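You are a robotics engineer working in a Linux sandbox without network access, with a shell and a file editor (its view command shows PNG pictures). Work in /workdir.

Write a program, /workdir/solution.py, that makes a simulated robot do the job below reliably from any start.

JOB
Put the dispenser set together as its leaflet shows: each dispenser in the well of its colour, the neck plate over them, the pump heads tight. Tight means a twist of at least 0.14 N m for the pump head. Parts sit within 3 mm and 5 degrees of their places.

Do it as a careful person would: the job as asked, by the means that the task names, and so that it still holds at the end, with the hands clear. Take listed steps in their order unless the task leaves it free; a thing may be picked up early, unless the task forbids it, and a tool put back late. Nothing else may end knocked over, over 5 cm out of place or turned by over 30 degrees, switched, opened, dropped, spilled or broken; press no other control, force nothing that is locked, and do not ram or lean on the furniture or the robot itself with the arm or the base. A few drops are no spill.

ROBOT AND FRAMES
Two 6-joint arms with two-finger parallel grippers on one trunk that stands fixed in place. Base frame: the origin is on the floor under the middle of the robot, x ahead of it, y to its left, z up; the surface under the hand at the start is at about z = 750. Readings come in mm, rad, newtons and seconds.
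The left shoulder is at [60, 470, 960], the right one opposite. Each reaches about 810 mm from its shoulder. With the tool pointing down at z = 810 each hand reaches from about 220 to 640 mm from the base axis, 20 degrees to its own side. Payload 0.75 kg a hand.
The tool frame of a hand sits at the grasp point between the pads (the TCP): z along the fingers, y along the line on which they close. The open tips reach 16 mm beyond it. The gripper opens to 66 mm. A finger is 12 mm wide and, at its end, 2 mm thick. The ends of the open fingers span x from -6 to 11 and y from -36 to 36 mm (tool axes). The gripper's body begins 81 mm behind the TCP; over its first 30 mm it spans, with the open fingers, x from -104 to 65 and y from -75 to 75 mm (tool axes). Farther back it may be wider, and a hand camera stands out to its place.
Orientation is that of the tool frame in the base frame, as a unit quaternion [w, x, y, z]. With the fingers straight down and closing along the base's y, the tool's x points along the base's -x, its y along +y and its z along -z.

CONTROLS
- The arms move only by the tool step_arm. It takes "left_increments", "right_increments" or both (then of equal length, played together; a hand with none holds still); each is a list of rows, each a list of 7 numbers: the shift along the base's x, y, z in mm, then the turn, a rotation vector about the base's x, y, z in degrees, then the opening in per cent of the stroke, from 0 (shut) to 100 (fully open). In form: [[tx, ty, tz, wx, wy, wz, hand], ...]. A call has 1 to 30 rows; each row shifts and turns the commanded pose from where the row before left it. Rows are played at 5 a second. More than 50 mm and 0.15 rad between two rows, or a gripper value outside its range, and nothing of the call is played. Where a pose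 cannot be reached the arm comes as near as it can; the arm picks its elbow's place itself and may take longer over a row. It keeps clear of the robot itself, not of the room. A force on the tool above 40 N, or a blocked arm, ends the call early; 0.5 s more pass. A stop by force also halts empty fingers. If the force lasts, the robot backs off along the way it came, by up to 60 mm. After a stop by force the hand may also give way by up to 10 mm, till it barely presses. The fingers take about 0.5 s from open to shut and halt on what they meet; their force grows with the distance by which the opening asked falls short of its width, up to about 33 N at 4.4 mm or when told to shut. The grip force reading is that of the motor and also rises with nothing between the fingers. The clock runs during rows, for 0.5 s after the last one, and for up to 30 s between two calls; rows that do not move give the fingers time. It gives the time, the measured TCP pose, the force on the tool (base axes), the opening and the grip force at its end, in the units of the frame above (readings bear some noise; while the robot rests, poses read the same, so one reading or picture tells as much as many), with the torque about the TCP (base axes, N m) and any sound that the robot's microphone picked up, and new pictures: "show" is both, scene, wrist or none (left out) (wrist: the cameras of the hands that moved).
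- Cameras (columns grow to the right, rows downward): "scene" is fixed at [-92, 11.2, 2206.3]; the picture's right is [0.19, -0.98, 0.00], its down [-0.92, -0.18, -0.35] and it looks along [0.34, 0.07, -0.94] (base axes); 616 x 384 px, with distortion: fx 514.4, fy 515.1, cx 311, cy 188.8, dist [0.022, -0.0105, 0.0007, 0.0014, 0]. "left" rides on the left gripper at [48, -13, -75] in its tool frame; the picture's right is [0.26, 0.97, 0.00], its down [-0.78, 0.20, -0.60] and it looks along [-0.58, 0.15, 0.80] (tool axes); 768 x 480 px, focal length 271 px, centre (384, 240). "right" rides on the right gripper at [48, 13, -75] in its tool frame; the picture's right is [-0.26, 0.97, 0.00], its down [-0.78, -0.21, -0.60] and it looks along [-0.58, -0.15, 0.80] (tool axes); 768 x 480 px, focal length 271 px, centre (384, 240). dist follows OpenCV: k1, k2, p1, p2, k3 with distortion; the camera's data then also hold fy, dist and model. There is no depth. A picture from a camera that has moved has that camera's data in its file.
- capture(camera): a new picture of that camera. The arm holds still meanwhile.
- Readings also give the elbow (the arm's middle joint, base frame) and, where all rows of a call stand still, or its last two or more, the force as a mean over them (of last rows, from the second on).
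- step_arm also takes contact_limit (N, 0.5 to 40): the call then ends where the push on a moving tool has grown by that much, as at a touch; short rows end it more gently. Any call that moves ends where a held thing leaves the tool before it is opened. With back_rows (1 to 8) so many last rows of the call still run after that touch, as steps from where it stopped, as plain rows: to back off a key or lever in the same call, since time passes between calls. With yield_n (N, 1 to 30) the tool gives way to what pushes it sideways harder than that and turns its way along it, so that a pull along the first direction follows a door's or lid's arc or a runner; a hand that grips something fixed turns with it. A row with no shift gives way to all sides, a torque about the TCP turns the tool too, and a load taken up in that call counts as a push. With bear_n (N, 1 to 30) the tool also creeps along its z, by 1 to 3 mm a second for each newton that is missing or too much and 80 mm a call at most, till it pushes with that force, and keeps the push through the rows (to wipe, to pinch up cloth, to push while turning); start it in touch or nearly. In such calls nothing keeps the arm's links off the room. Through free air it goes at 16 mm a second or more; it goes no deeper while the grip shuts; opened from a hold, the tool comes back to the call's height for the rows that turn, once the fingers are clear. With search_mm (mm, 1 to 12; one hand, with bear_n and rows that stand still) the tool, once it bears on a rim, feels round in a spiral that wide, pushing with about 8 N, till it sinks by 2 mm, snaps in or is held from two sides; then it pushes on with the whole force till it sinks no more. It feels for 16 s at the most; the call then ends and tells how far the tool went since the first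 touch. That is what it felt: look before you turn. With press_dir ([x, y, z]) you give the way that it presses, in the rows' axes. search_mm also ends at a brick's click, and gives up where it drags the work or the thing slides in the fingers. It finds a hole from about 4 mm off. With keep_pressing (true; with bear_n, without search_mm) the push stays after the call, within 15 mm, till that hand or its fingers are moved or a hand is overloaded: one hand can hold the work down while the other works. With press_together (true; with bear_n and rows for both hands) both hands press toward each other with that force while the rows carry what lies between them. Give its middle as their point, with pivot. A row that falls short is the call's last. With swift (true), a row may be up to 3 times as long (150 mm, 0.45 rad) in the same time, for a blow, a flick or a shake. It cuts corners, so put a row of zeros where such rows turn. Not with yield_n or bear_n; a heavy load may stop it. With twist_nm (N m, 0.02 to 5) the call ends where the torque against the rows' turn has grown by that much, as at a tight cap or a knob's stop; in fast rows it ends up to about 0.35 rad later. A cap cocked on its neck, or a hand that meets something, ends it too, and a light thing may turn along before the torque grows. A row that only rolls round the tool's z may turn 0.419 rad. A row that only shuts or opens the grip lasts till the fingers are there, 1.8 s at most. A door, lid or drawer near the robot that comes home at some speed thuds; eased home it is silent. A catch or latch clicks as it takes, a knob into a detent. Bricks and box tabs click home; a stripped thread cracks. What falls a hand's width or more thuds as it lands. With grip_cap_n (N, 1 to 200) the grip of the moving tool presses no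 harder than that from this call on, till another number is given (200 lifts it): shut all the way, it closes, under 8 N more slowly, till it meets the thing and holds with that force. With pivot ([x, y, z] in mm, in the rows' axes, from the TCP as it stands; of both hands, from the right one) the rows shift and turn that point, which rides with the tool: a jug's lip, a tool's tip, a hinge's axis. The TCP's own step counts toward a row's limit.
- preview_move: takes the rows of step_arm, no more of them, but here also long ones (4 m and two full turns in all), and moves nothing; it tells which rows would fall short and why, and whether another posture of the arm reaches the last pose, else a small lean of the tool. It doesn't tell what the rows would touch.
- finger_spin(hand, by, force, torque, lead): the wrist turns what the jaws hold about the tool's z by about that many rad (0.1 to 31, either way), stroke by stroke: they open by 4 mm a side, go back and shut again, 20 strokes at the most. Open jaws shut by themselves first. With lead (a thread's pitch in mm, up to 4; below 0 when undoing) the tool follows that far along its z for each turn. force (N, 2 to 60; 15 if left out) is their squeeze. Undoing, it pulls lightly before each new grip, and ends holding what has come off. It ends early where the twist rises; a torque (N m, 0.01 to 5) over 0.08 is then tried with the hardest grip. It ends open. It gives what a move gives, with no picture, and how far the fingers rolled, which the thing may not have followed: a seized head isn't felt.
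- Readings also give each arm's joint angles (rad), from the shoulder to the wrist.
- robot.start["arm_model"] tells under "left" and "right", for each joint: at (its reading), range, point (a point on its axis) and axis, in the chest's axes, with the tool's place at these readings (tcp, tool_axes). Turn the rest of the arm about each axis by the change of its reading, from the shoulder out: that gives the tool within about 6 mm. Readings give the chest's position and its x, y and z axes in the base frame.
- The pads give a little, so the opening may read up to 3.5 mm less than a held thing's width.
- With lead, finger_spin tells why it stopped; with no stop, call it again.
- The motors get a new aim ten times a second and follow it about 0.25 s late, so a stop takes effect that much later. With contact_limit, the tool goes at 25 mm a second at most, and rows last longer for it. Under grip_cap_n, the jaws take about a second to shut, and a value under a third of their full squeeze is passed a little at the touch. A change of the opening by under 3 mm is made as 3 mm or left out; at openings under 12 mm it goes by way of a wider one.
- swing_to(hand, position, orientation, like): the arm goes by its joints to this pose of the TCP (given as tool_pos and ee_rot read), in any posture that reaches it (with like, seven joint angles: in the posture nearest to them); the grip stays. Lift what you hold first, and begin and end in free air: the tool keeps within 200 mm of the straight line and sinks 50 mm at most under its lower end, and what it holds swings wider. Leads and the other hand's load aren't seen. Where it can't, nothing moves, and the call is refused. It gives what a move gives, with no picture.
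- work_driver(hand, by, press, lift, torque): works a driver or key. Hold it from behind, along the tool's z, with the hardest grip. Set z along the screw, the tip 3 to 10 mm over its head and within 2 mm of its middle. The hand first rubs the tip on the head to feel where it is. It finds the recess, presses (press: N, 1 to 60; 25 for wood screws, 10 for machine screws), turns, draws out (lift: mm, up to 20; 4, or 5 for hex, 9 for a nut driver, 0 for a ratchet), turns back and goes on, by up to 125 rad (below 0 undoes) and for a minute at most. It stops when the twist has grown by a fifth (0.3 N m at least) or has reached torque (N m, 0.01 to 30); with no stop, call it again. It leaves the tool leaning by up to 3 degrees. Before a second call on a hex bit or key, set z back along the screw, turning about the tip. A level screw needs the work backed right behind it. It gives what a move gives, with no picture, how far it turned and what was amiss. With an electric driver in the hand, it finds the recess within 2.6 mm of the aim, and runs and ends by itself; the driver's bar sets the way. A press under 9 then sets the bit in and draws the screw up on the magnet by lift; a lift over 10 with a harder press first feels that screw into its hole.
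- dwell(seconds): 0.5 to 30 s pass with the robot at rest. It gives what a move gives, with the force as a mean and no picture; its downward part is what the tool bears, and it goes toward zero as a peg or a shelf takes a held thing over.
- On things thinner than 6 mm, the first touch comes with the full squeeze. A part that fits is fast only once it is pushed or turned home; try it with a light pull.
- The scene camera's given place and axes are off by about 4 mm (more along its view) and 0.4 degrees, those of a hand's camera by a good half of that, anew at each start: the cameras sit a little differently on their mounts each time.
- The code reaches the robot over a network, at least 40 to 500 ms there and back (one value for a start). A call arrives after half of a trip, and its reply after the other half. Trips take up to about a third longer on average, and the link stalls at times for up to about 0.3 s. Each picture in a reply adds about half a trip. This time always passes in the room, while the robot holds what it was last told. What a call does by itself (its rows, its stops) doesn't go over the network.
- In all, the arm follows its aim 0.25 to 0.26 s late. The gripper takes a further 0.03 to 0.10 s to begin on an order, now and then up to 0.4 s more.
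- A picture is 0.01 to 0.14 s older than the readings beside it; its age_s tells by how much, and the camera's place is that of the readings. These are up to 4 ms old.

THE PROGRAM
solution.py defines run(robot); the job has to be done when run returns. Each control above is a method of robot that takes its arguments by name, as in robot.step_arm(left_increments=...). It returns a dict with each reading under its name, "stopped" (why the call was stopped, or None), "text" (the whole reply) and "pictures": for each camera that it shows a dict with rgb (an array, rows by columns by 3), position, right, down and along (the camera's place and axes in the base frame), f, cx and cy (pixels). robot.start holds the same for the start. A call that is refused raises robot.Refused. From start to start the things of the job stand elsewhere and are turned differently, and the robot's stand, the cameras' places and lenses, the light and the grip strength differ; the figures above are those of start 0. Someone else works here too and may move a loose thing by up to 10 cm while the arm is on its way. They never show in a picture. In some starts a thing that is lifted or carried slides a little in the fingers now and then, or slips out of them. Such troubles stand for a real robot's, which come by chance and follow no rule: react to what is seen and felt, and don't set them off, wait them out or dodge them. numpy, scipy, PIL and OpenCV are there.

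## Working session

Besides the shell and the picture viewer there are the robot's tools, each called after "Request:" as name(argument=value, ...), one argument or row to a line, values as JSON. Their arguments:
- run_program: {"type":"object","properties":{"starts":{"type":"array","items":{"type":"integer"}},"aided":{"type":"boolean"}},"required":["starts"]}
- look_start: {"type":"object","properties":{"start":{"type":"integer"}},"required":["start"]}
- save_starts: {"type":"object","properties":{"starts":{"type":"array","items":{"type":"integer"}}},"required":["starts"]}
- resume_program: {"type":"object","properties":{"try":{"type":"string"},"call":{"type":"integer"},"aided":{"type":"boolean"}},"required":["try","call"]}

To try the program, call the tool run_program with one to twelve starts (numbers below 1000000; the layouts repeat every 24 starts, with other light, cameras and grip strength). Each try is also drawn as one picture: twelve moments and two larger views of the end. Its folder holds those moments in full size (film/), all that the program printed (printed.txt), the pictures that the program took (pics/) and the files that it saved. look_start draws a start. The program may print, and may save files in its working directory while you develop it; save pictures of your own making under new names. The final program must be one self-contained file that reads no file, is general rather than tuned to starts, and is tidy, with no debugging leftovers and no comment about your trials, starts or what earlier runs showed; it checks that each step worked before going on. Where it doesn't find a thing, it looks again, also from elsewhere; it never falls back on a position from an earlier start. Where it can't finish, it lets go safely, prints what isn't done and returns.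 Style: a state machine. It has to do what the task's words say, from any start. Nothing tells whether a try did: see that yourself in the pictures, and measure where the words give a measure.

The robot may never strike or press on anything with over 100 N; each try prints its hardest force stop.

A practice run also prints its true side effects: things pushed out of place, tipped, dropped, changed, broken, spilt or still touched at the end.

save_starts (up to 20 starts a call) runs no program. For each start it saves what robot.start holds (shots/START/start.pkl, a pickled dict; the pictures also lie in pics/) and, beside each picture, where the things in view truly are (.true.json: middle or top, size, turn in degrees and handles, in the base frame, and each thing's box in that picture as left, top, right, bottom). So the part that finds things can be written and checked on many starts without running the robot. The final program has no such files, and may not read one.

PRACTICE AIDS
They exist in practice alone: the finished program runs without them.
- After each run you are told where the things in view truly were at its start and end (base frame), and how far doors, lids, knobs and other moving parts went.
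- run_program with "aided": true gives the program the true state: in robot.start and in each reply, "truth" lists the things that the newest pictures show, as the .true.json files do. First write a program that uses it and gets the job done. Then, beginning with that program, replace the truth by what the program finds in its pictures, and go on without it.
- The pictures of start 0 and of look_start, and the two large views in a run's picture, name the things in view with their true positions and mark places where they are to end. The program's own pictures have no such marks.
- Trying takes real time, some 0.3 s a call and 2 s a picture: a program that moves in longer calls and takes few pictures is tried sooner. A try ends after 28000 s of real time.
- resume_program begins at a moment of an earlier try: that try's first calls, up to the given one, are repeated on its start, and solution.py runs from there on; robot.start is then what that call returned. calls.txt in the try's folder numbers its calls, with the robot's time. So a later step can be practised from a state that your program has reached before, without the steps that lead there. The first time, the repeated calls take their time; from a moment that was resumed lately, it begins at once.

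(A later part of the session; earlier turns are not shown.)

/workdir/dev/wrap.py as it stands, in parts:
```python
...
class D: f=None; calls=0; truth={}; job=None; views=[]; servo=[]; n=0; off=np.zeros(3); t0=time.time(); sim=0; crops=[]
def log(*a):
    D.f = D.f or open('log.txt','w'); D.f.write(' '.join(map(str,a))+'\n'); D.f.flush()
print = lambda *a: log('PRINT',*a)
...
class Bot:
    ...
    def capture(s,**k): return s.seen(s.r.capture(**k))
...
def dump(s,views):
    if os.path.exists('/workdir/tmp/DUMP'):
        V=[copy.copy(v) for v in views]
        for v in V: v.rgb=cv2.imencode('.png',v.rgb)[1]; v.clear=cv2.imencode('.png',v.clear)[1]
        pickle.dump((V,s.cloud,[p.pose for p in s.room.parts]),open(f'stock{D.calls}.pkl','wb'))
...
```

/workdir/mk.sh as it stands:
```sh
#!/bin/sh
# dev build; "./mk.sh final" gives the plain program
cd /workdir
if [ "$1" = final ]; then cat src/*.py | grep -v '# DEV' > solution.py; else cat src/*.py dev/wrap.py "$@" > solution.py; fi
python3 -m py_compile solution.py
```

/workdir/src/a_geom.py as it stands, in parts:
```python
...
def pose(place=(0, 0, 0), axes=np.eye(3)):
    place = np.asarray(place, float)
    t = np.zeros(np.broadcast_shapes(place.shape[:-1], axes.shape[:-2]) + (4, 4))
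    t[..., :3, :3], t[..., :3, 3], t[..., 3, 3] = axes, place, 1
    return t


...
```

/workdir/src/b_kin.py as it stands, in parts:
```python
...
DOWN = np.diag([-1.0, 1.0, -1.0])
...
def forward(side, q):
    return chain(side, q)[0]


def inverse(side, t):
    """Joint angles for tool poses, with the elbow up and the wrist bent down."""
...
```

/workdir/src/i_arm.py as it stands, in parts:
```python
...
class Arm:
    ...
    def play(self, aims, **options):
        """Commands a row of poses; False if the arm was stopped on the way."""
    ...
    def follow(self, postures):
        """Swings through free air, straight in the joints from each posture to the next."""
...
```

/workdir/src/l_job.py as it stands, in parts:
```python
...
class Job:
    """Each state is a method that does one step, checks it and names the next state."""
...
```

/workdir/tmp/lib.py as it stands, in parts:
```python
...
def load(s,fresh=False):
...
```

```bash
cd /workdir && cat src/l_job.py dev/wrap.py tmp/lib2.py tmp/ed.py tmp/sv2.py
```

```text
# ------------------------------------------------------- the state machine

State = enum.Enum("State", "SURVEY CHOOSE PICK PLACE SLIDE SCREW CHECK RECOVER LOOK_AGAIN GIVE_UP END")

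TIGHT_TWIST = 0.2  # N m over the twist of turning freely
MOST_SETBACKS, MOST_STATES = 14, 160


class Job:
    """Each state is a method that does one step, checks it and names the next state."""

    def __init__(self, robot):
        self.robot, self.room, calibration = robot, Room(), Calibration()
        self.arms = [Arm(robot, side, calibration, self.room) for side in SIDES]
        self.arms[0].other, self.arms[1].other = self.arms[::-1]
        self.eyes = Eyes(self.arms, self.room, calibration)
        self.planner = Planner(self.arms, self.room)
        self.move, self.tight, self.setbacks = None, set(), 0

    def run(self, state=State.SURVEY):
        for count in itertools.count():
            if state is State.END:
                return
            if count > MOST_STATES or self.setbacks > MOST_SETBACKS:
                state = State.GIVE_UP
            try:
                state = getattr(self, state.name.lower())()
            except (Setback, self.robot.Refused) as trouble:
                print(f"{state.name}: {trouble}")
                self.setbacks += 1
                state = State.END if state is State.GIVE_UP else State.RECOVER

    def survey(self):
        self.eyes.take_stock(self.eyes.survey([arm.look() for arm in self.arms]))
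        return State.CHOOSE

    def choose(self):
        if any(self.room.sits(pump) and pump not in self.tight for pump in self.room.pumps):
            return State.SCREW
        if not self.room.loose():
            return State.CHECK
        self.move = self.planner.next_move()
        return State.PICK

    def pick(self):
        _, arm, part, hold, width, opening, planned, _ = self.move
        views = self.eyes.inspect(arm, part)
        if norm(part.place - planned[:3, 3]) > 4:
            return State.CHOOSE
        before = backed(part.pose @ inv(hold), APPROACH)
        arm.asked_opening = opening
        arm.travel(before)
        arm.glide(before, tolerance=2.5)
        view = arm.look()
        self.eyes.confirm(part, view)
        self.eyes.keep_track(views + [view], part)
        if arm.glide(part.pose @ inv(hold)) > 5:
            raise Setback(f"the hand did not get to the {part.name}")
        arm.take(part, width)
        return State.SLIDE if part is self.room.caddy else State.PLACE

    def place(self):
        room, eyes, arm, part = self.room, self.eyes, self.move.arm, self.move.part
        seating = room.sits(part.at(self.move.goal))
        arm.glide(shifted(arm.tool, 40 * Z), tolerance=6)
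        arm.withdraw()
        eyes.measure_hold(arm, [arm.look()])
        move = self.planner.with_load(self.move, seating)
        seating = room.sits(part.at(move.goal))
        anchor = room.caddy if seating else room.board
        goal = inv(anchor.pose) @ move.goal

        def tool(rise):
            return shifted(anchor.pose @ goal, rise * Z) @ inv(arm.hold)

        rises = part.STOPS if seating else [20]
        arm.travel(tool(rises[0] + 6))
        arm.glide(tool(rises[0] + 6), tolerance=2.5)
        arm.claims = [tool(0), backed(tool(0), APPROACH)]
        own = arm.look()
        sights = apply(shifted(move.goal, rises[0] * Z), part.balls[::12, :3])
        watched = eyes.examine(arm.other, sights, room.known(part), [own.eye], margin=45)
        views = [own, *watched]
        for rise in rises:
            for attempt in range(3):
                eyes.measure_hold(arm, views)
                eyes.keep_track(views)
                if attempt and size(gap(arm.tool, tool(rise))) < 1.5:
                    break
                if arm.glide(tool(rise), tolerance=0.9) > 6:
                    raise Setback(f"the {part.name} met something over its place")
                views = [arm.look(), *[arm.other.look() for _ in watched]]
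        if arm.glide(tool(1.5), stride=10, tolerance=1.8) > 9:
            raise Setback(f"the {part.name} did not go down into its place")
        arm.let_go()
        views = [arm.look(), arm.other.look()]
        if not eyes.refit(part, views, freedom(4, 4), anchor.pose @ goal):
            return State.LOOK_AGAIN
        eyes.keep_track(views)
        return State.CHOOSE

    def slide(self):
        arm, caddy = self.move.arm, self.room.caddy
        arm.load = None
        left = arm.glide(shifted(self.move.goal, Z) @ inv(arm.hold), stride=10, tolerance=3)
        self.room.move_assembly(shifted(arm.tool @ arm.hold, -Z))
        arm.let_go()
        self.eyes.inspect(arm, caddy)
        if left > 8:
            raise Setback("the set did not slide all the way")
        return State.CHOOSE

    def screw(self):
        room = self.room
        pump = next(pump for pump in room.pumps if room.sits(pump) and pump not in self.tight)
        arm = min(self.arms, key=lambda arm: stretch(arm.side, pump.place))
        find_nozzle(pump, self.eyes.inspect(arm, pump), room.known(pump))
        if not room.sits(pump):
            return State.CHOOSE
        twists = []
        for _ in range(7):
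            tool = self.planner.screwing_grasp(arm, pump)
            arm.asked_opening = 42.0
            arm.travel(backed(tool, 45))
            arm.glide(backed(tool, 45), tolerance=2)
            self.eyes.confirm(pump, arm.look())
            if arm.glide(tool, tolerance=0.9) > 4:
                raise Setback("the hand did not get to the pump head's collar")
            arm.take(pump, 28.8)
            while pump not in self.tight and arm.joints[5] < HIGHEST[5] - 0.25:
                twists.append(arm.roll(min(0.36, HIGHEST[5] - 0.12 - arm.joints[5])))
                if twists[-1] - np.clip(np.median(twists[:8]), 0, 0.1) > TIGHT_TWIST:
                    self.tight.add(pump)
            arm.roll(-0.05)
            arm.let_go()
            if pump in self.tight:
                return State.CHOOSE
        raise Setback("the pump head did not get tight")

    def check(self):
        for arm in self.arms:
            self.eyes.keep_track(self.eyes.inspect(arm, self.room.plate), self.room.caddy)
        if self.undone():
            self.tight -= set(self.room.loose())
            raise Setback("; ".join(self.undone()))
        for arm in self.arms:
            arm.park()
        print("The dispenser set is put together.")
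        return State.END

    def recover(self):
        for arm in self.arms:
            if arm.load and arm.opening > 2 and arm.load is self.move.part and not self.room.sits(arm.load):
                arm.other.park()
                return State.PLACE
            if arm.asked_opening < FULL_OPENING:
                arm.let_go()
        return State.SURVEY if self.eyes.cloud is None else State.LOOK_AGAIN

    def look_again(self):
        self.room.unsure = True
        for arm in self.arms:
            arm.withdraw()
        self.eyes.take_stock(self.eyes.tour_board())
        return State.CHOOSE

    def undone(self):
        return ([f"a {part.name} is not in its place" for part in self.room.pieces if not self.room.sits(part)]
                + ["a pump head is not tight" for pump in self.room.pumps if pump not in self.tight])

    def give_up(self):
        print("Not done: " + "; ".join(self.undone()))
        return State.END


def run(robot):
    Job(robot).run()


# ======== DEV wrapper: logs, snapshots
import pickle, time, traceback, os, sys
np.set_printoptions(precision=1, suppress=True, linewidth=220)
class D: f=None; calls=0; truth={}; job=None; views=[]; servo=[]; n=0; off=np.zeros(3); t0=time.time(); sim=0; crops=[]
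def log(*a):
    D.f = D.f or open('log.txt','w'); D.f.write(' '.join(map(str,a))+'\n'); D.f.flush()
print = lambda *a: log('PRINT',*a)
NAME={'work board':'work board','caddy':'dispenser caddy','teal dispenser':'shampoo dispenser','orange dispenser':'shower gel dispenser','purple dispenser':'body lotion dispenser','neck plate':'neck plate','pump head':'pump head'}
def terr(p):
    c=apply(p.pose,[4.5,0,0] if p.name=='pump head' else [0,0,27] if p.name=='work board' else [0,0,0])-D.off
    L=D.truth.get(NAME[p.name])
    if not L: return ''
    t=min(L,key=lambda t:norm(c-t['centre'])); return f"err{c-t['centre']} tilt {angle(p.pose[:3,2],Z)/DEG:.1f}/{t['tilt']} z{t['centre'][2]}"
class Bot:
    def __init__(s,r): s.r=r; s.start=r.start; s.Refused=r.Refused
    def __getstate__(s): return {}
    def seen(s,r):
        D.calls+=1; D.sim=r.get('time_s',D.sim); by={}
        for t in r.get('truth') or []: by.setdefault(t['name'],[]).append(t)
        D.truth.update(by)
        if r.get('stopped') or 'out of reach' in r['text'] or 'short' in r['text']: log('  STOP',D.calls,r.get('stopped'),r['text'][:260].replace('\n',' | '))
        for k in r:
            if 'sound' in k or 'heard' in k: log('  SOUND',D.calls,k,r[k])
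        return r
    def step_arm(s,**k): return s.seen(s.r.step_arm(**k))
    def capture(s,**k): return s.seen(s.r.capture(**k))
def hook(cls,name,after=None,before=None):
    f=getattr(cls,name)
    def g(self,*a,**k):
        c=before(self,*a,**k) if before else None
        r=f(self,*a,**k)
        if after: after(self,r,c,*a,**k)
        return r
    setattr(cls,name,g)
def crop(v,p,txt):
    im=(255*(v.rgb[...,::-1]/255.)**.6).astype('u1'); c=v.project(p.place); k=float(np.clip(norm(v.eye-p.place)*100/(norm(p.extent)*v.f),.5,3))
    im=cv2.warpAffine(im,np.float32([[k,0,130-k*c[0]],[0,k,110-k*c[1]]]),(260,220))
    P,_=p.outline(v.eye); P=P[v.sees(P,D.job.room.known(*[q for q in D.job.room.parts if q.name==p.name]))&~p.hides(P,v.eye,-.2)]
    for u in (v.project(P)-c)*k+[130,110]: cv2.circle(im,tuple(np.round(u).clip(-999,999).astype(int).tolist()),0,(0,255,0),-1)
    cv2.putText(im,txt,(2,12),0,.4,(0,0,255)); return im
def flush():
    for i in range(0,len(D.crops),30):
        L=D.crops[i:i+30]; L=L+[L[0]*0]*(-len(L)%6); cv2.imwrite(f'fits{i//30}.jpg',np.vstack([np.hstack(L[j:j+6]) for j in range(0,len(L),6)]))
    pickle.dump(D.servo,open('servo.pkl','wb'))
def enter(name):
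    def b(job):
        log(f'== {name} call {D.calls} sim {D.sim} real {time.time()-D.t0:.0f} cpu {time.process_time():.0f}')
        if name!='survey':
            cal=job.eyes.calibration; keep=cal.views,cal.features,cal.links,job.room.terrain.field; cal.views,cal.features,cal.links,job.room.terrain.field=[],[],[],None
            pickle.dump((name,job,D.off,D.calls),open(f'snap{D.calls}.pkl','wb')); cal.views,cal.features,cal.links,job.room.terrain.field=keep
    return b
for st in State:
    if st.name!='END': hook(Job,st.name.lower(),before=enter(st.name.lower()))
_fit=fit
def fit(part,views,*a,**k):
    p0=part.pose; q=_fit(part,views,*a,**k); who=sys._getframe(1).f_code.co_name
    if who!='search':
        g=gap(p0,part.pose); main=who!='refit' or (D.job.move and D.job.move.part.name==part.name and norm(D.job.move.part.place-part.place)<30)
        if main or q<.58 or size(g)>2.5: log(f'   fit {who} {part.name} n{len(views)} q{q:.2f} d{g[:3]}{g[3:]/DEG}',terr(part))
        if main or q<.55: D.crops+=[crop(v,part,f'{D.calls} {who} {q:.2f}') for v in views[:2]]
    return q
def lm(m):
    if not m: return 'None'
    a,b=m.origin@inv(m.hold),m.goal@inv(m.hold)
    return f'{m.arm.side} {m.part.name} merit {m.merit:.0f} w{m.width:.0f}/{m.opening:.0f} from {m.origin[:3,3]} tilt {angle(a[:3,2],-Z)/DEG:.0f} to {m.goal[:3,3]} tilt {angle(b[:3,2],-Z)/DEG:.0f} at {inv(m.hold)[:3,3]}'
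hook(Planner,'next_move',lambda s,r,c: log('  plan',s.margin,lm(r)))
hook(Planner,'with_load',lambda s,r,c,*a: log('  replan',s.margin,lm(r)))
hook(Arm,'glide',lambda s,r,c,t,**k: log(f'   glide {s.side[0]} {c[2]:.0f}mm to {t[:3,3]} calls {D.calls-c[0]} left {r:.1f} dF {s.force-c[1]} o{s.opening:.1f} #{D.calls}'),lambda s,t,**k:(D.calls,s.force,size(gap(s.tool,t))))
hook(Arm,'play',lambda s,r,c,*a,**k: D.servo.append((D.calls,s.side,s.aim,s.read,s.force,s.torque,s.opening,s.load and s.load.name,sys._getframe(2).f_code.co_name)))
hook(Arm,'roll',lambda s,r,c,t: (D.f.write(f' {r:.2f}'+('\n' if t<0 else ''))))
def stock(s,r,c,views):
    if 'dispenser caddy' in D.truth and not D.off.any(): D.off=s.room.caddy.place-D.truth['dispenser caddy'][0]['centre']
    log('  stock doubt',round(s.calibration.doubt,2),'off',D.off,getattr(s,'label_merit',0))
    for p in s.room.known(): log('   ',p.name,p.place,terr(p))
def dump(s,views):
    if os.path.exists('/workdir/tmp/DUMP'):
        V=[copy.copy(v) for v in views]
        for v in V: v.rgb=cv2.imencode('.png',v.rgb)[1]; v.clear=cv2.imencode('.png',v.clear)[1]
        pickle.dump((V,s.cloud,[p.pose for p in s.room.parts]),open(f'stock{D.calls}.pkl','wb'))
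hook(Eyes,'take_stock',stock,dump)
_v=Arm.view
def _view(s,p):
    v=_v(s,p); v.call=D.calls; return v
Arm.view=_view
import types
_m=types.ModuleType('sol'); sys.modules['sol']=_m
for _k,_c in list(globals().items()):
    if isinstance(_c,type) and _c.__module__==Job.__module__ and _c is not Job: _c.__module__='sol'; setattr(_m,_k,_c)
Job.__module__=Move.__module__='sol'; _m.Job=Job; _m.Move=Move
def restore(path,bot=None):
    name,job,D.off,D.calls=pickle.load(open(path,'rb')); job.robot=bot
    for a in job.arms: a.robot=bot
    job.room.terrain.build(job.eyes.cloud,job.room.board,[]); D.job=job
    return name,job
def run(robot):
    bot=Bot(robot)
    try:
        if robot.start['time_s']>1:
            name,job=restore(open('/workdir/tmp/RESUME').read().strip(),bot); job.run(State[name.upper()])
        else:
            D.job=Job(bot); D.job.run()
    except Exception: log(traceback.format_exc())
    log(f'== END call {D.calls} sim {D.sim} real {time.time()-D.t0:.0f} cpu {time.process_time():.0f}'); flush()
import glob,sys
for m in sorted(glob.glob('/workdir/src/*.py'))+['/workdir/dev/wrap.py']: exec(compile(open(m).read(),m,'exec'))
del print
D.f=sys.stdout
sys.path.insert(0,'/workdir/tmp')
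from mont import mont
def snaps(run): return sorted(glob.glob(f'/workdir/runs/{run}*/snap*.pkl'),key=lambda f:int(f.split('snap')[1][:-4]))
def stockviews(f):
    V,cloud,P=pickle.load(open(f,'rb'))
    for v in V: v.rgb=cv2.imdecode(v.rgb,-1); v.clear=cv2.imdecode(v.clear,-1)
    return V,cloud,P
def sub(f,a,b):
    f='/workdir/'+f; s=open(f).read(); assert s.count(a)==1,(f,a,s.count(a)); open(f,'w').write(s.replace(a,b))
def cut(f,a,b,new):
    f='/workdir/'+f; s=open(f).read(); i=s.index(a); j=s.index(b,i+1) if b else len(s); open(f,'w').write(s[:i]+new+s[j:])
exec(open('tmp/sv.py').read().split("run='023'")[0])
run=sys.argv[1]
S=pickle.load(open(glob.glob(f'runs/{run}*')[0]+'/servo.pkl','rb'))
for sd in SIDES:
    R=[s for s in S if s[1]==sd and s[0]<690]; rows=[];y=[];J_=[];C=[]
    for s0,s in zip(R,R[1:]):
        q=inverse(sd,s[3]); d=q-inverse(sd,s0[3]); T,P,A=chain(sd,q); J=np.vstack([np.cross(A,T[:3,3]-P).T,A.T]); Ji=np.linalg.inv(J); g=lever(sd,q)
        w=(1 if s[7] and 'disp' in s[7] else 0)*J[2]/500
        for j in range(6):
            if abs(d[j])>.02:
                f=np.zeros((6,4)); f[j]=[g[j],np.sign(d[j]),np.sign(d[j])*abs(g[j])*(j==1),w[j]]
                rows.append(np.r_[Ji[j,:3]*1000,Ji[j,3:]@T[:3,:3],f.ravel()]); y.append((inverse(sd,s[2])-q)[j]*1000); J_.append(j); C.append((s[0],d[j]>0,s[8]=='step'))
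    Aa,y,J_=np.array(rows),np.array(y),np.array(J_); w=np.ones(len(y))
    for _ in range(6):
        x=np.linalg.solve((Aa.T*w)@Aa+.1*np.eye(30),(Aa.T*w)@y); r=y-Aa@x; w=1/(1+(r/5)**2)
    print(sd,x[:6]); print(x[6:].reshape(6,4)); print([round(1.48*np.median(abs(r[J_==j])),1) for j in range(6)])
    for j in range(6):
        im=np.full((150,700,3),255,'u1'); cv2.rectangle(im,(0,0),(699,149),0); cv2.line(im,(0,75),(700,75),0)
        for (c,up,gl),e,k in zip(C,r,J_):
            if k==j: cv2.circle(im,(c,int(75-2*e)),2,(0,0,255) if up else (255,0,0),-1 if gl else 1)
        ims.append(im)
mont([i for p in zip(ims[:6],ims[6:]) for i in p],'tmp/m.png',2)
```

```bash
cd /workdir && cat src/d_view.py src/e_cal.py src/f_terrain.py src/g_fit.py src/g_find.py
```

```text
# ---------------------------------------------------------------- pictures


class View:
    """A hand camera's picture, with where it was taken and what was in the way."""

    def __init__(self, side, picture, read, opening, screens, calibration):
        self.side, self.read, self.screens = side, read, screens
        self.rgb, self.f = picture["rgb"], picture["f"]
        self.centre = np.array([picture["cx"], picture["cy"]]) - 0.5
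        axes = Rotation.from_matrix(np.c_[picture["right"], picture["down"], picture["along"]])
        self.mount = inv(read) @ pose(picture["position"], axes.as_matrix())
        self.locate(calibration)
        self.clear = np.ones(self.rgb.shape[:2], np.uint8)
        for sign in (1, -1):
            finger = self.project(apply(self.tool, finger_points(sign, opening, FINGER[:, 0])))
            cv2.fillConvexPoly(self.clear, cv2.convexHull(finger.astype(np.int32)), 0)
        self.clear = cv2.erode(self.clear, np.ones((25, 25)))
        self.clear[:4] = self.clear[-4:] = self.clear[:, :4] = self.clear[:, -4:] = 0

    def locate(self, calibration):
        self.tool = calibration.true_tool(self.side, self.read)
        self.camera = self.tool @ calibration.true_mount(self.side, self.mount)
        self.eye = self.camera[:3, 3]

    def project(self, points):
        local = (points - self.eye) @ self.camera[:3, :3]
        return local[..., :2] / np.maximum(local[..., 2:], 3) * self.f + self.centre

    @staticmethod
    def pick(image, pixels, blend=cv2.INTER_LINEAR):
        """The image's values at an array of pixels; zero outside."""
        flat = pixels.reshape(-1, 2).astype(np.float32)
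        sheet = np.pad(flat, ((0, 512 - len(flat) % 512), (0, 0))).reshape(-1, 512, 2)
        values = cv2.remap(image, sheet, None, blend).reshape(-1, *image.shape[2:])
        return np.float32(values[:len(flat)]).reshape(pixels.shape[:-1] + image.shape[2:])

    def shows(self, pixels):
        return self.pick(self.clear, pixels, cv2.INTER_NEAREST) > 0

    def sees(self, points, bodies):
        """Which points lie in the picture, hidden neither by the bodies nor by the other arm."""
        seen = self.shows(self.project(points))
        if seen.any():
            middle = points.mean(0)
            way, radius = unit(self.eye - middle), norm(points - middle, axis=1).max()
            for body in [*bodies, *self.screens]:
                if norm(np.cross(body.place - middle, way)) < radius + norm(body.extent):
                    seen[seen] = ~body.hides(points[seen], self.eye, 1.0 if body in self.screens else -1.0)
        return seen

    def tint(self, name):
        """An image, from 0 to 1, of how well each pixel shows a tint; the fingers set the white balance."""
        fingers = np.median(self.rgb[::8, ::8][self.clear[::8, ::8] == 0], 0) + 8
        red, green, blue = cv2.split(np.log((cv2.boxFilter(self.rgb, cv2.CV_32F, (3, 3)) + 8) / np.float32(fingers)))
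        u, v = red - green, blue - green
        if name == "black":
            hollow = cv2.morphologyEx(red, cv2.MORPH_BLACKHAT, np.ones((61, 61)))
            return np.clip(np.minimum((hollow - 0.25) / 0.3, (0.26 - np.hypot(u, v)) / 0.1), 0, 1)
        if name == "white":
            ridge = cv2.morphologyEx(blue, cv2.MORPH_TOPHAT, np.ones((13, 13)))
            return cv2.dilate(np.clip((ridge - 0.15) / 0.25, 0, 1), np.ones((3, 3)))
        image = np.clip({"teal": (-u - 0.12 - np.maximum(v, 0)) / 0.15,
                         "orange": np.minimum(-v - 0.5, 3 * (u - 0.28)) / 0.2,
                         "purple": (np.minimum(v, 2.5 * u) - 0.08) / 0.12,
                         "brown": np.minimum(u - 0.05, 1.9 * u + v) / 0.06,
                         "grey": (0.2 - np.hypot(u, 0.7 * v)) / 0.1}[name], 0, 1)
        if name in COLOURS:
            for outline in cv2.findContours(np.uint8(image > 0.5), cv2.RETR_EXTERNAL, cv2.CHAIN_APPROX_SIMPLE)[0]:
                if len(outline) > 20:
                    cv2.fillConvexPoly(image, cv2.convexHull(outline), 1)
        return image

    def sample(self, points):
        pixels = self.project(points)
        return self.pick(self.rgb, pixels), self.shows(pixels)


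# ------------------------------------------------------------- calibration


class Calibration:
    """Finds each arm's joint zero errors and its camera's seat on the hand.

    Features that several hand pictures share are adjusted together with these
    twelve numbers per arm, so that all pictures agree on one room.
    """

    PRIOR = np.tile(np.r_[[0.015] * 3, [0.05] * 3, 2.5, 2.5, 4.0, [0.004] * 3], 2)

    def __init__(self):
        self.errors = np.zeros(24)
        self.views, self.features, self.links = [], [], []
        self.doubt = np.inf

    def of(self, side):
        return self.errors.reshape(2, 12)[SIDES.index(side)]

    def true_tool(self, side, read):
        return forward(side, inverse(side, read) + self.of(side)[:6])

    def read_tool(self, side, true):
        return forward(side, inverse(side, true) - self.of(side)[:6])

    def true_mount(self, side, mount):
        return nudged(mount, self.of(side)[6:])

    def add(self, view, table_z):
        """Links the view's features, taken as seen from above, to the earlier views'."""
        corner, grain = np.array([60.0, -650.0]), 1.25
        ground = np.stack(np.meshgrid(corner[0] + grain * np.arange(720),
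                                      corner[1] + grain * np.arange(1120), [table_z]), -1)[:, :, 0]
        colours, seen = view.sample(ground)
        if not seen.any():
            return
        grey = cv2.cvtColor(colours, cv2.COLOR_RGB2GRAY)
        grey = np.clip(110 * (grey / np.median(grey[seen])) ** 0.7, 0, 255).astype(np.uint8)
        sift = cv2.SIFT_create(1500, contrastThreshold=0.008, edgeThreshold=12)
        keys = sift.detect(grey, cv2.erode(seen.astype(np.uint8), np.ones((13, 13))))
        keys = {k.pt: cv2.KeyPoint(*k.pt, k.size, 0, k.response, k.octave) for k in keys}
        if len(keys) < 30:
            return
        keys, codes = sift.compute(grey, list(keys.values()))
        places = corner + grain * (np.array([k.pt for k in keys]) - 0.25)
        spots = (view.project(np.c_[places, np.full(len(keys), table_z)]) - view.centre) / view.f
        codes = np.sqrt(codes / codes.sum(1, keepdims=True))
        start = sum(len(f[0]) for f in self.features)
        for old_spots, old_places, old_codes, old_start in self.features:
            mine, theirs = self.match(codes @ old_codes.T * (cdist(places, old_places) < 90))
            if len(mine) >= 12:
                _, agree = cv2.findEssentialMat(spots[mine], old_spots[theirs], np.eye(3),
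                                                cv2.RANSAC, 0.999, 1 / view.f)
                if agree is not None and agree.sum() >= 10:
                    self.links.append(np.c_[start + mine, old_start + theirs][agree.ravel() > 0])
        self.views.append(view)
        self.features.append((spots, places, codes, start))

    @staticmethod
    def match(likeness):
        rows, best = np.arange(len(likeness)), likeness.argmax(1)
        mutual = likeness.argmax(0)[best] == rows
        first = likeness[rows, best]
        likeness[rows, best] = 0
        rows = rows[mutual & (first > 0.9) & (1 - first < 0.55 * (1 - likeness.max(1)))]
        return rows, best[rows]

    def motion(self, view):
        """How the view's camera shifts and turns with each of the errors."""
        tool, points, axes = chain(view.side, inverse(view.side, view.tool))
        table = np.zeros((6, 2, 12))
        mine = table[:, SIDES.index(view.side)]
        mine[:3, :6], mine[3:, :6] = np.cross(axes, view.camera[:3, 3] - points).T, axes.T
        mine[:3, 6:9] = mine[3:, 9:] = tool[:3, :3]
        return table.reshape(6, 24)

    def solve(self, table_z):
        """Adjusts the errors; doubt then tells in mm how well the cameras are placed."""
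        links = np.concatenate(self.links + [np.zeros((0, 2), int)])
        if len(links) < 100:
            return
        spots = np.concatenate([f[0] for f in self.features])
        seen_in = np.repeat(np.arange(len(self.views)), [len(f[0]) for f in self.features])
        graph = sparse.coo_matrix((np.ones(len(links)), links.T), (len(spots),) * 2)
        track = connected_components(graph, directed=False)[1]
        shared = np.bincount(track)[track] >= 2
        spots, seen_in = spots[shared], seen_in[shared]
        track = np.unique(track[shared], return_inverse=True)[1]
        gather = sparse.csr_matrix((np.ones(len(track)), (track, np.arange(len(track)))))

        def per_track(values):
            return (gather @ values.reshape(len(track), -1)).reshape(-1, *values.shape[1:])

        cameras = np.array([v.camera for v in self.views])[seen_in]
        rays = unit((cameras[:, :3, :3] @ np.c_[spots, np.ones(len(spots))][..., None])[..., 0])
        depth = np.clip((table_z - cameras[:, 2, 3]) / np.minimum(rays[:, 2], -0.05), 100, 800)
        points = per_track(cameras[:, :3, 3] + rays * depth[:, None]) / np.bincount(track)[:, None]
        focal = self.views[0].f
        for count, scale in enumerate(np.repeat([30, 30, 10, 3, 1, 0.5], 4)):
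            cameras = np.array([v.camera for v in self.views])[seen_in]
            arms = points[track] - cameras[:, :3, 3]
            local = (arms[:, None] @ cameras[:, :3, :3])[:, 0]
            depth = np.maximum(local[:, 2:], 20)
            miss = (local[:, :2] / depth - spots) * focal
            weight = 1 / np.sqrt(1 + np.sum(miss ** 2, 1) / scale ** 2) / max(scale / 2, 0.4)
            if scale < 2:
                weight[norm(miss, axis=1) > 5 * scale] = 0
            lens = np.concatenate([np.tile(np.eye(2), (len(depth), 1, 1)),
                                   -(local[:, :2] / depth)[..., None]], 2)
            by_point = (lens @ cameras[:, :3, :3].transpose(0, 2, 1)
                        * (focal * weight[:, None] / depth)[..., None])
            by_error = (np.concatenate([-by_point, np.cross(by_point, arms[:, None])], 2)
                        @ np.array([self.motion(v) for v in self.views])[seen_in])
            miss = (miss * weight[:, None])[..., None]
            by_point_t = by_point.transpose(0, 2, 1)
            loose = np.linalg.inv(per_track(by_point_t @ by_point) + 1e-5 * np.eye(3))
            mixed, pull = per_track(by_point_t @ by_error), per_track(by_point_t @ miss)
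            flat, reduced = by_error.reshape(-1, 24), (loose @ mixed).reshape(-1, 24)
            stiffness = (flat.T @ flat - reduced.T @ mixed.reshape(-1, 24)
                         + np.diag(self.PRIOR ** -2))
            force = flat.T @ miss.ravel() - reduced.T @ pull.ravel() + self.errors / self.PRIOR ** 2
            step = -np.linalg.solve(stiffness, force) * (count >= 3)
            points -= (loose @ (pull + mixed @ step[:, None]))[..., 0]
            self.errors += step
            for view in self.views:
                view.locate(self)
        spread = np.linalg.inv(stiffness)
        self.doubt = max(np.sqrt(np.trace(m[:3] @ spread @ m[:3].T))
                         for m in map(self.motion, self.views))
        self.spread, self.points, self.ninl = spread, points, (weight > 1).sum()  # DEV


# ----------------------------------------------------------------- terrain


class Terrain:
    """The table with whatever else stands on it, as a height map measured by stereo."""

    CORNER, CELL, SHAPE = np.array([100.0, -717.0, TABLE_Z]), 6.0, (140, 240, 64)

    def __init__(self):
        self.field = None

    def distance(self, points):
        if self.field is None:
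            return points[..., 2] - (TABLE_Z + 270)
        cells = np.clip(np.rint((points - self.CORNER) / self.CELL).astype(int), 0, np.array(self.SHAPE) - 1)
        return self.field[cells[..., 0], cells[..., 1], cells[..., 2]]

    @staticmethod
    def stereo(view, neighbours):
        """Points of the room where the view's texture matches both neighbours'."""
        def texture(v):
            grey = np.log(v.rgb.mean(2, np.float32) + 12)
            return cv2.GaussianBlur(grey, (0, 0), 1) - cv2.GaussianBlur(grey, (0, 0), 4)

        def window(image):
            return cv2.blur(image, (5, 5))

        pixels = np.indices(view.clear.shape, np.float32)[::-1, ::2, ::2].transpose(1, 2, 0)
        rays = np.dstack([(pixels - view.centre) / view.f, np.ones(pixels.shape[:2])]) @ view.camera[:3, :3].T
        rays /= np.maximum(-rays[..., 2:], 0.05)
        drops = 1 / np.linspace(1 / 1500, 1 / 110, 100)
        mine, matches = texture(view)[::2, ::2], np.ones((len(drops), *rays.shape[:2]), np.float32)
        energy = window(mine ** 2)
        for other in neighbours:
            whole = texture(other) * other.clear
            origin, ways = (np.float32(v @ other.camera[:3, :3]) for v in (view.eye - other.eye, rays))
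            for drop, match in zip(drops.tolist(), matches):
                local = origin + drop * ways
                there = local[..., :2] * (other.f / np.maximum(local[..., 2:], 3)) + np.float32(other.centre)
                theirs = cv2.remap(whole, there, None, cv2.INTER_LINEAR)
                likeness = window(mine * theirs) / np.sqrt((energy + 3e-5) * (window(theirs ** 2) + 3e-5))
                np.minimum(match, likeness, out=match)
        best = matches.argmax(0)
        rival = np.where(abs(np.arange(len(drops))[:, None, None] - best) > 5, matches, 0).max(0)
        sure = (matches.max(0) > np.maximum(0.75, rival + 0.05)) & (view.clear[::2, ::2] > 0)
        sure = cv2.filterSpeckles(np.where(sure, best, -9).astype(np.int16), -9, 30, 1)[0] >= 0
        return (view.eye + rays * drops[best][..., None])[sure]

    def build(self, points, board, parts):
        """Maps, and gives, the measured points that belong neither to the known parts nor to the robot."""
        foreign = (abs(apply(inv(board.pose), points))[:, :2] > board.extent[:2] + 8).any(1)
        foreign &= points[:, 2] > TABLE_Z + 18
        for body in [PLATFORM, *parts]:
            foreign &= body.distance(points) > 22
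        edges = [corner + self.CELL * (np.arange(count + 1) - 0.5)
                 for corner, count in zip(self.CORNER, self.SHAPE)]
        counts = np.histogramdd(points[foreign], edges)[0]
        overhead = np.cumsum(counts[..., ::-1], 2)[..., ::-1]
        solid = (overhead >= 2) & (ndimage.uniform_filter(overhead, (3, 3, 1)) >= 1.5)
        solid[:, :10] = solid[:, -10:] = True
        self.field = self.CELL * ndimage.distance_transform_edt(~solid).astype(np.float32)
        return points[foreign]


# ------------------------------------------------- fitting shapes to edges

FAIR = 0.5  # the least share of an outline that lies on edges if the part is there


class Evidence:
    """The edges that pictures show near a part's outline.

    Each visible outline sample has a row in: offsets and weights of the edges
    across it (pixels, 0 to 1), and slopes of its place with the part's motion.
    """

    def __init__(self, part, views, bodies, reach):
        self.views, self.counts = [], []
        steps = np.arange(-reach - 2, reach + 2.1, 0.5)
        points, slopes, profiles = [np.zeros((0, 3))], [np.zeros((0, 3))], [np.zeros((0, len(steps), 3))]
        for view in views:
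            spots, ways = part.outline(view.eye)
            seen = view.sees(spots, bodies) & ~part.hides(spots, view.eye, -0.2)
            spots, ways = spots[seen], ways[seen]
            pixels = view.project(spots)
            along = view.project(spots + ways) - pixels
            keep = norm(along, axis=1) > 0.3
            if keep.sum() < 5:
                continue
            spots, pixels, along = spots[keep], pixels[keep], unit(along[keep])
            across = along[:, ::-1] * [1, -1]
            combs = pixels[:, None] + steps[:, None] * across[:, None]
            profiles.append(view.pick(view.rgb, combs + np.multiply.outer([-1, 0, 1], along[:, None])).mean(0))
            slopes.append(np.sum((view.project(spots[:, None] + np.eye(3)) - pixels[:, None]) * across[:, None], 2))
            points.append(spots)
            self.views.append(view)
            self.counts.append(len(spots))
        self.points, slopes = np.vstack(points), np.vstack(slopes)
        self.slopes = np.c_[slopes, np.cross(self.points - part.place, slopes)]
        profiles = np.vstack(profiles)
        strength = norm(profiles[:, 3:] - profiles[:, :-3], axis=2)
        before, at, after = strength[:, :-2], strength[:, 1:-1], strength[:, 2:]
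        faint = 4 + 0.08 * profiles[:, 2:-3].mean(2)
        weights = np.where((at > before) & (at >= after), at ** 2 / (at ** 2 + faint ** 2), 0)
        offsets = steps[2:-3] + 0.25 + 0.25 * (after - before) / np.maximum(2 * at - before - after, 1e-3)
        order = np.argsort(-weights, axis=1)[:, :1 + reach // 2]
        self.weights, self.offsets = (np.take_along_axis(a, order, 1) for a in (weights, offsets))
        self.reach = reach

    def agreement(self, moves, width):
        """The share of the outline that lies on edges after each move of the part."""
        ticks = np.arange(-4 * self.reach, 4 * self.reach + 1, dtype=np.float32) / 4
        table = np.zeros((len(self.points), len(ticks)), np.float32)
        for weight, offset in zip(np.float32(self.weights.T), np.float32(self.offsets.T)):
            table = np.maximum(table, weight[:, None] * (1 - ((ticks - offset[:, None]) / (2 * width)) ** 2))
        table[:, [0, -1]] = 0
        columns = np.clip(np.float32(4 * moves) @ np.float32(self.slopes.T) + len(ticks) / 2, 0, len(ticks) - 1)
        return table.take(columns.astype(np.int32) + len(ticks) * np.arange(len(table))).sum(1) / (len(table) + 5)

    def pulls(self, move, width):
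        """Each sample's distance from its likeliest edge after a move, and the trust in that."""
        misses = self.offsets - (self.slopes @ move)[:, None]
        trust = self.weights * np.exp(-0.5 * (misses / width) ** 2)
        return misses[np.arange(len(misses)), trust.argmax(1)], trust.max(1)


def freedom(shift, turn, lift=None, lean=None):
    """How far a part may be off, as rows of moves in base axes."""
    return np.diag([shift, shift, lift or shift, *np.array([lean or turn, lean or turn, turn]) * DEG])


def fit(part, views, bodies, play, rounds=(2.0, 1.0)):
    """Moves the part to where its outline meets the edges; gives the share that does."""
    random, start = np.random.default_rng(0), part.pose
    for width in rounds:
        evidence = Evidence(part, views, bodies, int(6 * width))
        moves = random.normal(size=(500, len(play))) @ play * (width / rounds[0]) ** 1.5
        moves[0] = 0
        for blur in (1, 1, 0.7, 0.5):
            best = moves[np.argsort(-evidence.agreement(moves, width * blur), kind="stable")[:16]]
            moves = np.vstack([best, np.repeat(best[:8], 25, 0)
                               + random.normal(0, 0.17, (200, 16)) @ (best - best.mean(0))])
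        part.pose = nudged(part.pose, best[0])
    prior = np.linalg.inv(play.T @ play + freedom(0.2, 0.2) ** 2)
    for width in (1.0, 0.7):
        evidence, move = Evidence(part, views, bodies, 3), np.zeros(6)
        for _ in range(5):
            miss, trust = evidence.pulls(move, width)
            weighted = evidence.slopes.T * trust
            move += np.linalg.solve(weighted @ evidence.slopes + prior,
                                    weighted @ miss - prior @ (gap(start, part.pose) + move))
        part.pose = nudged(part.pose, move)
    return evidence.agreement(move[None], 0.7)[0]


# ----------------------------------------------------------- finding parts


class Hull:
    """For each point over the table, the share of the pictures that show a tint there."""

    CORNER, CELL, SHAPE = np.array([160.0, -500.0, TABLE_Z]), 4.0, (156, 270, 48)

    def __init__(self, views, tint, bodies):
        total, count = np.zeros((2, *self.SHAPE[::-1]), np.float32)
        for view in views:
            cover = np.where(view.clear > 0, 0, 1e4).astype(np.float32)
            skins = [apply(body.pose, skin(solid, 30)[:, :3]) for body in bodies for solid in body.solids]
            for points in sorted(skins, key=lambda p: p[:, 2].max()):
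                if points[:, 2].max() > TABLE_Z + 22:
                    shadow = cv2.convexHull(view.project(points).astype(np.int32))
                    cv2.fillConvexPoly(cover, shadow, points[:, 2].max())
            image = np.dstack([view.tint(tint), np.where(view.clear > 0, 1e4 - cover, 0)])
            lens = np.array([[view.f, 0, view.centre[0]], [0, view.f, view.centre[1]], [0, 0, 1]])
            for level in range(self.SHAPE[2]):
                corner = self.CORNER + self.CELL * level * Z
                plane = lens @ view.camera[:3, :3].T @ np.c_[self.CELL * X, self.CELL * Y, corner - view.eye]
                flat = cv2.warpPerspective(image, plane, self.SHAPE[:2], flags=cv2.WARP_INVERSE_MAP)
                seen = 1e4 - flat[..., 1] < corner[2]
                total[level] += seen * flat[..., 0]
                count[level] += seen
        self.share = np.pad((total / (count + 1)).T[1:-1, 1:-1, 1:-1], 1)

    def at(self, points):
        cells = np.clip((points - self.CORNER) / self.CELL + 0.5, 0, np.array(self.SHAPE) - 1).astype(int)
        return self.share[cells[..., 0], cells[..., 1], cells[..., 2]]

    def draw(self, count, random, allowed):
        """Random points, mostly where the tint is strong."""
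        points = self.CORNER + self.CELL * np.argwhere(self.share >= 0.4 * self.share.max())
        odds = self.at(points).astype(float) ** 4 * allowed(points) + 1e-12
        return random.choice(points, count, p=odds / odds.sum())


def guesses(part, hulls, allowed, random):
    """Poses of a resting part at which its marks match the pictures, the best first."""
    def score(poses):
        lowest = apply(poses, part.corners[::3])[..., 2].min(-1) - TABLE_Z
        lean = np.arccos(abs(poses[..., 2, :3]).max(-1).clip(0, 1)) * (not isinstance(part, Pump))
        return likeness(part, hulls, poses) - 0.01 * abs(lowest - lowest.clip(-2, 12)).clip(0, 15) - 0.3 * lean

    count, (tint, _, points) = 30000, part.marks[0]
    turn, roll, odd = random.uniform(-np.pi, np.pi, (3, count))
    tip = np.choose(np.arange(count) % 4, [0, np.pi / 2, np.pi / 2, odd] if part.extent[2] > part.extent[0]
                    else [0, 0, 0, odd / 6])
    level = np.array([0, 0, 1]) if isinstance(part, Board) else np.ones(3)
    axes = spin(2, turn) @ spin(1, tip * level[0]) @ spin(2, roll * (not isinstance(part, Bottle)))
    poses = pose(hulls[tint].draw(count, random, allowed), axes) @ pose(-random.choice(points[:, :3], count))
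    if isinstance(part, Board):
        poses[:, 2, 3] = TABLE_Z + 8
    poses = distinct(poses[np.argsort(-score(poses))[:6000]], 15, 25 * DEG, 100)
    for scale in np.geomspace(1, 0.15, 12):
        steps = random.normal(size=(len(poses), 24, 6)) * random.uniform(0, scale, (len(poses), 24, 6))
        steps[:, 0] = 0
        radii = np.sqrt(np.sum(part.extent ** 2) - part.extent ** 2)
        turns = rot((steps[..., 3:] * level * 16 / radii).reshape(-1, 3)).reshape(-1, 24, 3, 3)
        tries = poses[:, None] @ pose(steps[..., :3] * (part.extent / 2.5).clip(8, 30) * [1, 1, level[0]], turns)
        poses = tries[np.arange(len(tries)), score(tries).argmax(1)]
    scores = score(poses) * allowed(poses[:, :3, 3])
    return distinct(poses[np.argsort(-scores)[:np.sum(scores > 0.22)]], 14, 30 * DEG, 12)


def likeness(part, hulls, poses):
    return sum(weight * hulls[tint].at(apply(poses, points[:, :3])).mean(-1) for tint, weight, points in part.marks)


def distinct(poses, shift, turn, count):
    """The first poses that differ in place or in the way of their z and x."""
    kept = []
    while len(poses) and len(kept) < count:
        kept.append(poses[0])
        poses = poses[(norm(poses[:, :3, 3] - poses[0, :3, 3], axis=1) > shift)
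                      | (angle(poses[:, :3, 2], poses[0, :3, 2]) > turn)]
    return np.array(kept)


def nearest(views, part, bodies, count=8):
    """The views that show the most of a part."""
    points = apply(part.pose, part.balls[::5, :3])
    sizes = np.array([view.sees(points, bodies).mean() / norm(view.eye - part.place) for view in views])
    return [views[i] for i in np.argsort(-sizes)[:count] if sizes[i] > 0.2 * sizes.max()]


def find_nozzle(pump, views, bodies):
    """Rolls a pump head that fits otherwise to where its nozzle shows as a thin dark-grey bar."""
    rolls = pump.pose @ pose(axes=spin(2, np.arange(0, 360, 5) * DEG))
    points = apply(rolls, lattice((13, 16, 19, 22), [0], (37, 43, 49))).reshape(len(rolls), 4, 3, 3)
    trunk = Body(pump.solids[:-1], pump.pose)
    total, count = np.zeros((2, len(rolls)))
    for view in views:
        shades = np.log(view.sample(points)[0] + 8)
        shades -= 0.7 * shades.mean(-1, keepdims=True)
        below, on, above = np.moveaxis(shades, 2, 0)
        ridge = norm(on - below, axis=-1) + norm(on - above, axis=-1) - norm(above - below, axis=-1)
        seen = view.sees(points[:, :, 1].reshape(-1, 3), [trunk, *bodies]).reshape(ridge.shape)
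        total += (np.minimum(ridge, 0.4) * seen).sum(1)
        count += seen.sum(1)
    pump.pose = rolls[ndimage.gaussian_filter1d(total / (count + 4), 1, mode="wrap").argmax()]


def search(part, views, bodies, allowed):
    """Twins of the part wherever the pictures show it, the likeliest first."""
    hulls = {tint: Hull(views, tint, bodies) for tint in {mark[0] for mark in part.marks}}
    finds = []
    for guess in guesses(part, hulls, allowed, np.random.default_rng(len(views))):
        chosen = nearest(views, part.at(guess), bodies)
        for turn in part.ALIKE:
            twin = part.at(guess @ turn)
            quality = fit(twin, chosen, bodies, freedom(4, 250 / max(part.extent)))
            if quality > 0.35:
                if isinstance(part, Pump):
                    find_nozzle(twin, chosen, bodies)
                quality = fit(twin, chosen, bodies, freedom(3, 150 / max(part.extent)))
            twin.q, twin.s = quality, likeness(part, hulls, twin.pose)  # DEV
            finds.append(((quality > FAIR) * (quality + 0.5 * likeness(part, hulls, twin.pose)), twin))
        if max(merit for merit, _ in finds) > 1.0 and not isinstance(part, Pump):
            break
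    return [twin for merit, twin in sorted(finds, key=lambda find: -find[0]) if merit > 0.78]
```

```bash
cd /workdir && ls runs | tail -8 && ls shots | head -30 | tr '\n' ' ' && python3 -c "
import pickle
s=pickle.load(open('shots/1/start.pkl','rb'))
for k,v in s.items():
    if k not in ('pictures','arm_model','text'): print(k,v)
p=s['pictures']['left']; print({k:v for k,v in p.items() if k!='rgb'})
"; ls runs/023_start29 | tr '\n' ' '; sed -n 690,704p runs/023_start29/calls.txt | cut -c1-260
```

```text
018_start33
018_start34
018_start35
019_start25
020_start25
021_start25
022_start25
023_start29
0 1 10 11 12 13 14 15 16 17 18 19 2 20 21 22 23 3 4 5 6 7 8 9 stopped None
time_s 0.0
left_tool_pos [348.4, 230.8, 1055.3]
left_ee_rot [-0.005, 0.002, 1.0, 0.005]
left_contact_force [-0.5, 0.2, 0.7]
left_ft_torque [0.0, -0.01, -0.01]
left_opening 66.0
left_gripper_force 0.1
left_joint angles [0.693, 0.061, 0.0, 1.513, 0.0, 1.585, 0.689]
left_elbow [120.0, 419.9, 1256.2]
right_tool_pos [348.9, -50.1, 1022.5]
right_ee_rot [-0.005, -0.001, 1.0, -0.008]
right_contact_force [0.1, 0.0, -0.6]
right_ft_torque [0.01, -0.03, -0.03]
right_opening 66.0
right_gripper_force 0.1
right_joint angles [0.969, 0.595, 0.0, 0.817, 0.0, 1.749, 0.965]
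right_elbow [183.0, -290.9, 1174.9]
chest position [0.1, 0.1, 960.1]
chest axes [[1.0, -0.0002, 0.0], [0.0002, 1.0, 0.0], [0.0, 0.0, 1.0]]
{'position': array([ 301.2,  217.5, 1131.3]), 'right': array([-0.2532,  0.9673,  0.0129]), 'down': array([0.7835, 0.1972, 0.5893]), 'along': array([ 0.5675,  0.1594, -0.8078]), 'f': 270.7, 'cx': 384.0, 'cy': 240.0, 'age_s': 0.027}
calls.txt film film.png fits0.jpg fits1.jpg fits2.jpg fits3.jpg fits4.jpg fits5.jpg fits6.jpg fits7.jpg log.txt pics printed.txt servo.pkl snap116.pkl snap130.pkl snap202.pkl snap230.pkl snap261.pkl snap296.pkl snap297.pkl snap367.pkl snap390.pkl snap465.pkl snap484.pkl snap533.pkl snap556.pkl snap609.pkl snap632.pkl snap708.pkl snap753.pkl snap779.pkl snap858.pkl snap882.pkl snap954.pkl snap995.pkl solution.py stock1038.pkl stock116.pkl stock753.pkl stock995.pkl 690 1153.6 s capture
691 1154.7 s step_arm
692 1156.0 s step_arm
693 1157.1 s step_arm
694 1158.1 s step_arm
695 1159.1 s step_arm
696 1160.0 s step_arm
697 1161.0 s step_arm
698 1162.0 s step_arm
699 1162.9 s step_arm
700 1164.3 s step_arm
701 1165.5 s step_arm
702 1166.8 s step_arm
703 1168.2 s step_arm
704 1169.6 s step_arm
```

```bash
cd /workdir && cat > tmp/e1.py <<'EOF'
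def run(robot):
    bot=Bot(robot); job=D.job=Job(bot); out=[]
    try:
      for arm,P in ((job.arms[0],(470,90,1080)),(job.arms[1],(350,-300,1000))):
        sd=arm.side
        q0=inverse(sd,pose(P,DOWN)); arm.follow([q0])
        def go(d,tag,rows=1):
            arm.play([forward(sd,inverse(sd,arm.aim)+d)]*rows); out.append((sd,tag,D.sim,inverse(sd,arm.aim),inverse(sd,arm.read),arm.force))
        for k in range(4): go(0,'rest')
        for s,n in ((1,14),(-1,20),(1,20)):
            for k in range(n): go(s*np.array([1,3,1.5,1,1,1])*1e-3,'st%d'%s)
            go(0,'rest'); go(0,'rest',10); go(0,'rest',30)
        go(-np.ones(6)*.06,'big'); go(0,'rest'); go(0,'rest');go(0,'rest',10)
        go(-np.ones(6)*.01,'big'); go(0,'rest'); go(0,'rest');go(0,'rest',10)
      r=robot.capture(camera='left'); log(list(r.keys()),r['text'])
    except Exception: log(traceback.format_exc())
    pickle.dump(out,open('e1.pkl','wb'))
EOF
./mk.sh tmp/e1.py
```

```text
(no output)
```

Request:
run_program(
  starts=[25,29],
  aided=true,
)

```text
start 25: the program ran to its end; ended at 82 s after 69 calls; force stops 0; side effects: none; picture: runs/024_start25/film.png
truly, at the start (base frame, mm): dispenser caddy middle [499.0, 27.0, 779.0], turned -105.0 degrees; shampoo dispenser middle [458.0, 405.0, 806.0], turned 174.0 degrees; shower gel dispenser middle [449.0, 200.0, 814.0], turned -176.0 degrees; body lotion dispenser middle [357.0, 340.0, 814.0], turned 35.0 degrees; neck plate middle [327.0, 77.0, 761.0], turned -81.0 degrees; pump head middle [378.0, -172.0, 764.0], turned -109.0 degrees; pump head middle [529.0, 154.0, 774.0], turned 154.0 degrees; pump head middle [501.0, -137.0, 774.0], turned 65.0 degrees; work board middle [452.0, 100.0, 785.0],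 turned -90.0 degrees; blue towel middle [437.0, -312.0, 771.0], its own corners [[443.0, -267.0, 753.0], [511.0, -379.0, 753.0], [442.0, -430.0, 758.0], [334.0, -227.0, 754.0]], 29% lying open; white box middle [712.0, -50.0, 825.0], turned -93.0 degrees; dispenser set leaflet middle [635.0, 585.0, 883.0], turned -90.0 degrees
truly, at the end (base frame, mm): dispenser caddy middle [499.0, 27.0, 779.0], turned -105.0 degrees; shampoo dispenser middle [458.0, 405.0, 806.0], turned 174.0 degrees; shower gel dispenser middle [449.0, 200.0, 814.0], turned -176.0 degrees; body lotion dispenser middle [357.0, 340.0, 814.0], turned 35.0 degrees; neck plate middle [327.0, 77.0, 761.0], turned -81.0 degrees; pump head middle [378.0, -172.0, 764.0], turned -109.0 degrees; pump head middle [529.0, 154.0, 774.0], turned 154.0 degrees; pump head middle [501.0, -137.0, 774.0], turned 65.0 degrees; work board middle [452.0, 100.0, 785.0], turned -90.0 degrees; blue towel middle [437.0, -312.0, 771.0], its own corners [[443.0, -267.0, 753.0], [511.0, -379.0, 753.0], [442.0, -430.0, 758.0], [334.0, -227.0, 754.0]], 29% lying open; white box middle [712.0, -50.0, 825.0], turned -93.0 degrees

start 29: the program ran to its end; ended at 92 s after 69 calls; force stops 0; side effects: none; picture: runs/024_start29/film.png
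truly, at the start (base frame, mm): dispenser caddy middle [387.0, -34.0, 779.0], turned -103.0 degrees; shampoo dispenser middle [307.0, 115.0, 814.0], turned 89.0 degrees; shower gel dispenser middle [435.0, 108.0, 814.0], turned -132.0 degrees; body lotion dispenser middle [413.0, 207.0, 814.0], turned 162.0 degrees; neck plate middle [242.0, 18.0, 762.0], turned -90.0 degrees; pump head middle [285.0, -96.0, 770.0], turned -3.0 degrees; pump head middle [283.0, 14.0, 769.0], turned -5.0 degrees; pump head middle [436.0, -260.0, 767.0], turned 40.0 degrees; work board middle [352.0, 0.0, 785.0], turned -90.0 degrees; white box middle [612.0, -150.0, 825.0], turned -93.0 degrees; blue towel middle [337.0, -412.0, 771.0], its own corners [[343.0, -367.0, 753.0], [411.0, -479.0, 753.0], [342.0, -530.0, 758.0], [234.0, -327.0, 754.0]], 29% lying open
truly, at the end (base frame, mm): dispenser caddy middle [387.0, -34.0, 779.0], turned -103.0 degrees; shampoo dispenser middle [307.0, 115.0, 814.0], turned 89.0 degrees; shower gel dispenser middle [435.0, 108.0, 814.0], turned -132.0 degrees; body lotion dispenser middle [413.0, 207.0, 814.0], turned 162.0 degrees; neck plate middle [242.0, 18.0, 762.0], turned -90.0 degrees; pump head middle [285.0, -96.0, 770.0], turned -3.0 degrees; pump head middle [283.0, 14.0, 769.0], turned -5.0 degrees; pump head middle [436.0, -260.0, 767.0], turned 40.0 degrees; work board middle [352.0, 0.0, 785.0], turned -90.0 degrees; white box middle [612.0, -150.0, 825.0], turned -93.0 degrees; blue towel middle [337.0, -412.0, 771.0], its own corners [[343.0, -367.0, 753.0], [411.0, -479.0, 753.0], [342.0, -530.0, 758.0], [234.0, -327.0, 754.0]], 29% lying open; thick USB cable middle [720.0, 66.0, 759.0]; dispenser set leaflet middle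 [535.0, 485.0, 883.0], turned -90.0 degrees; battery charger plug middle [789.0, 49.0, 755.0], turned 100.0 degrees
```

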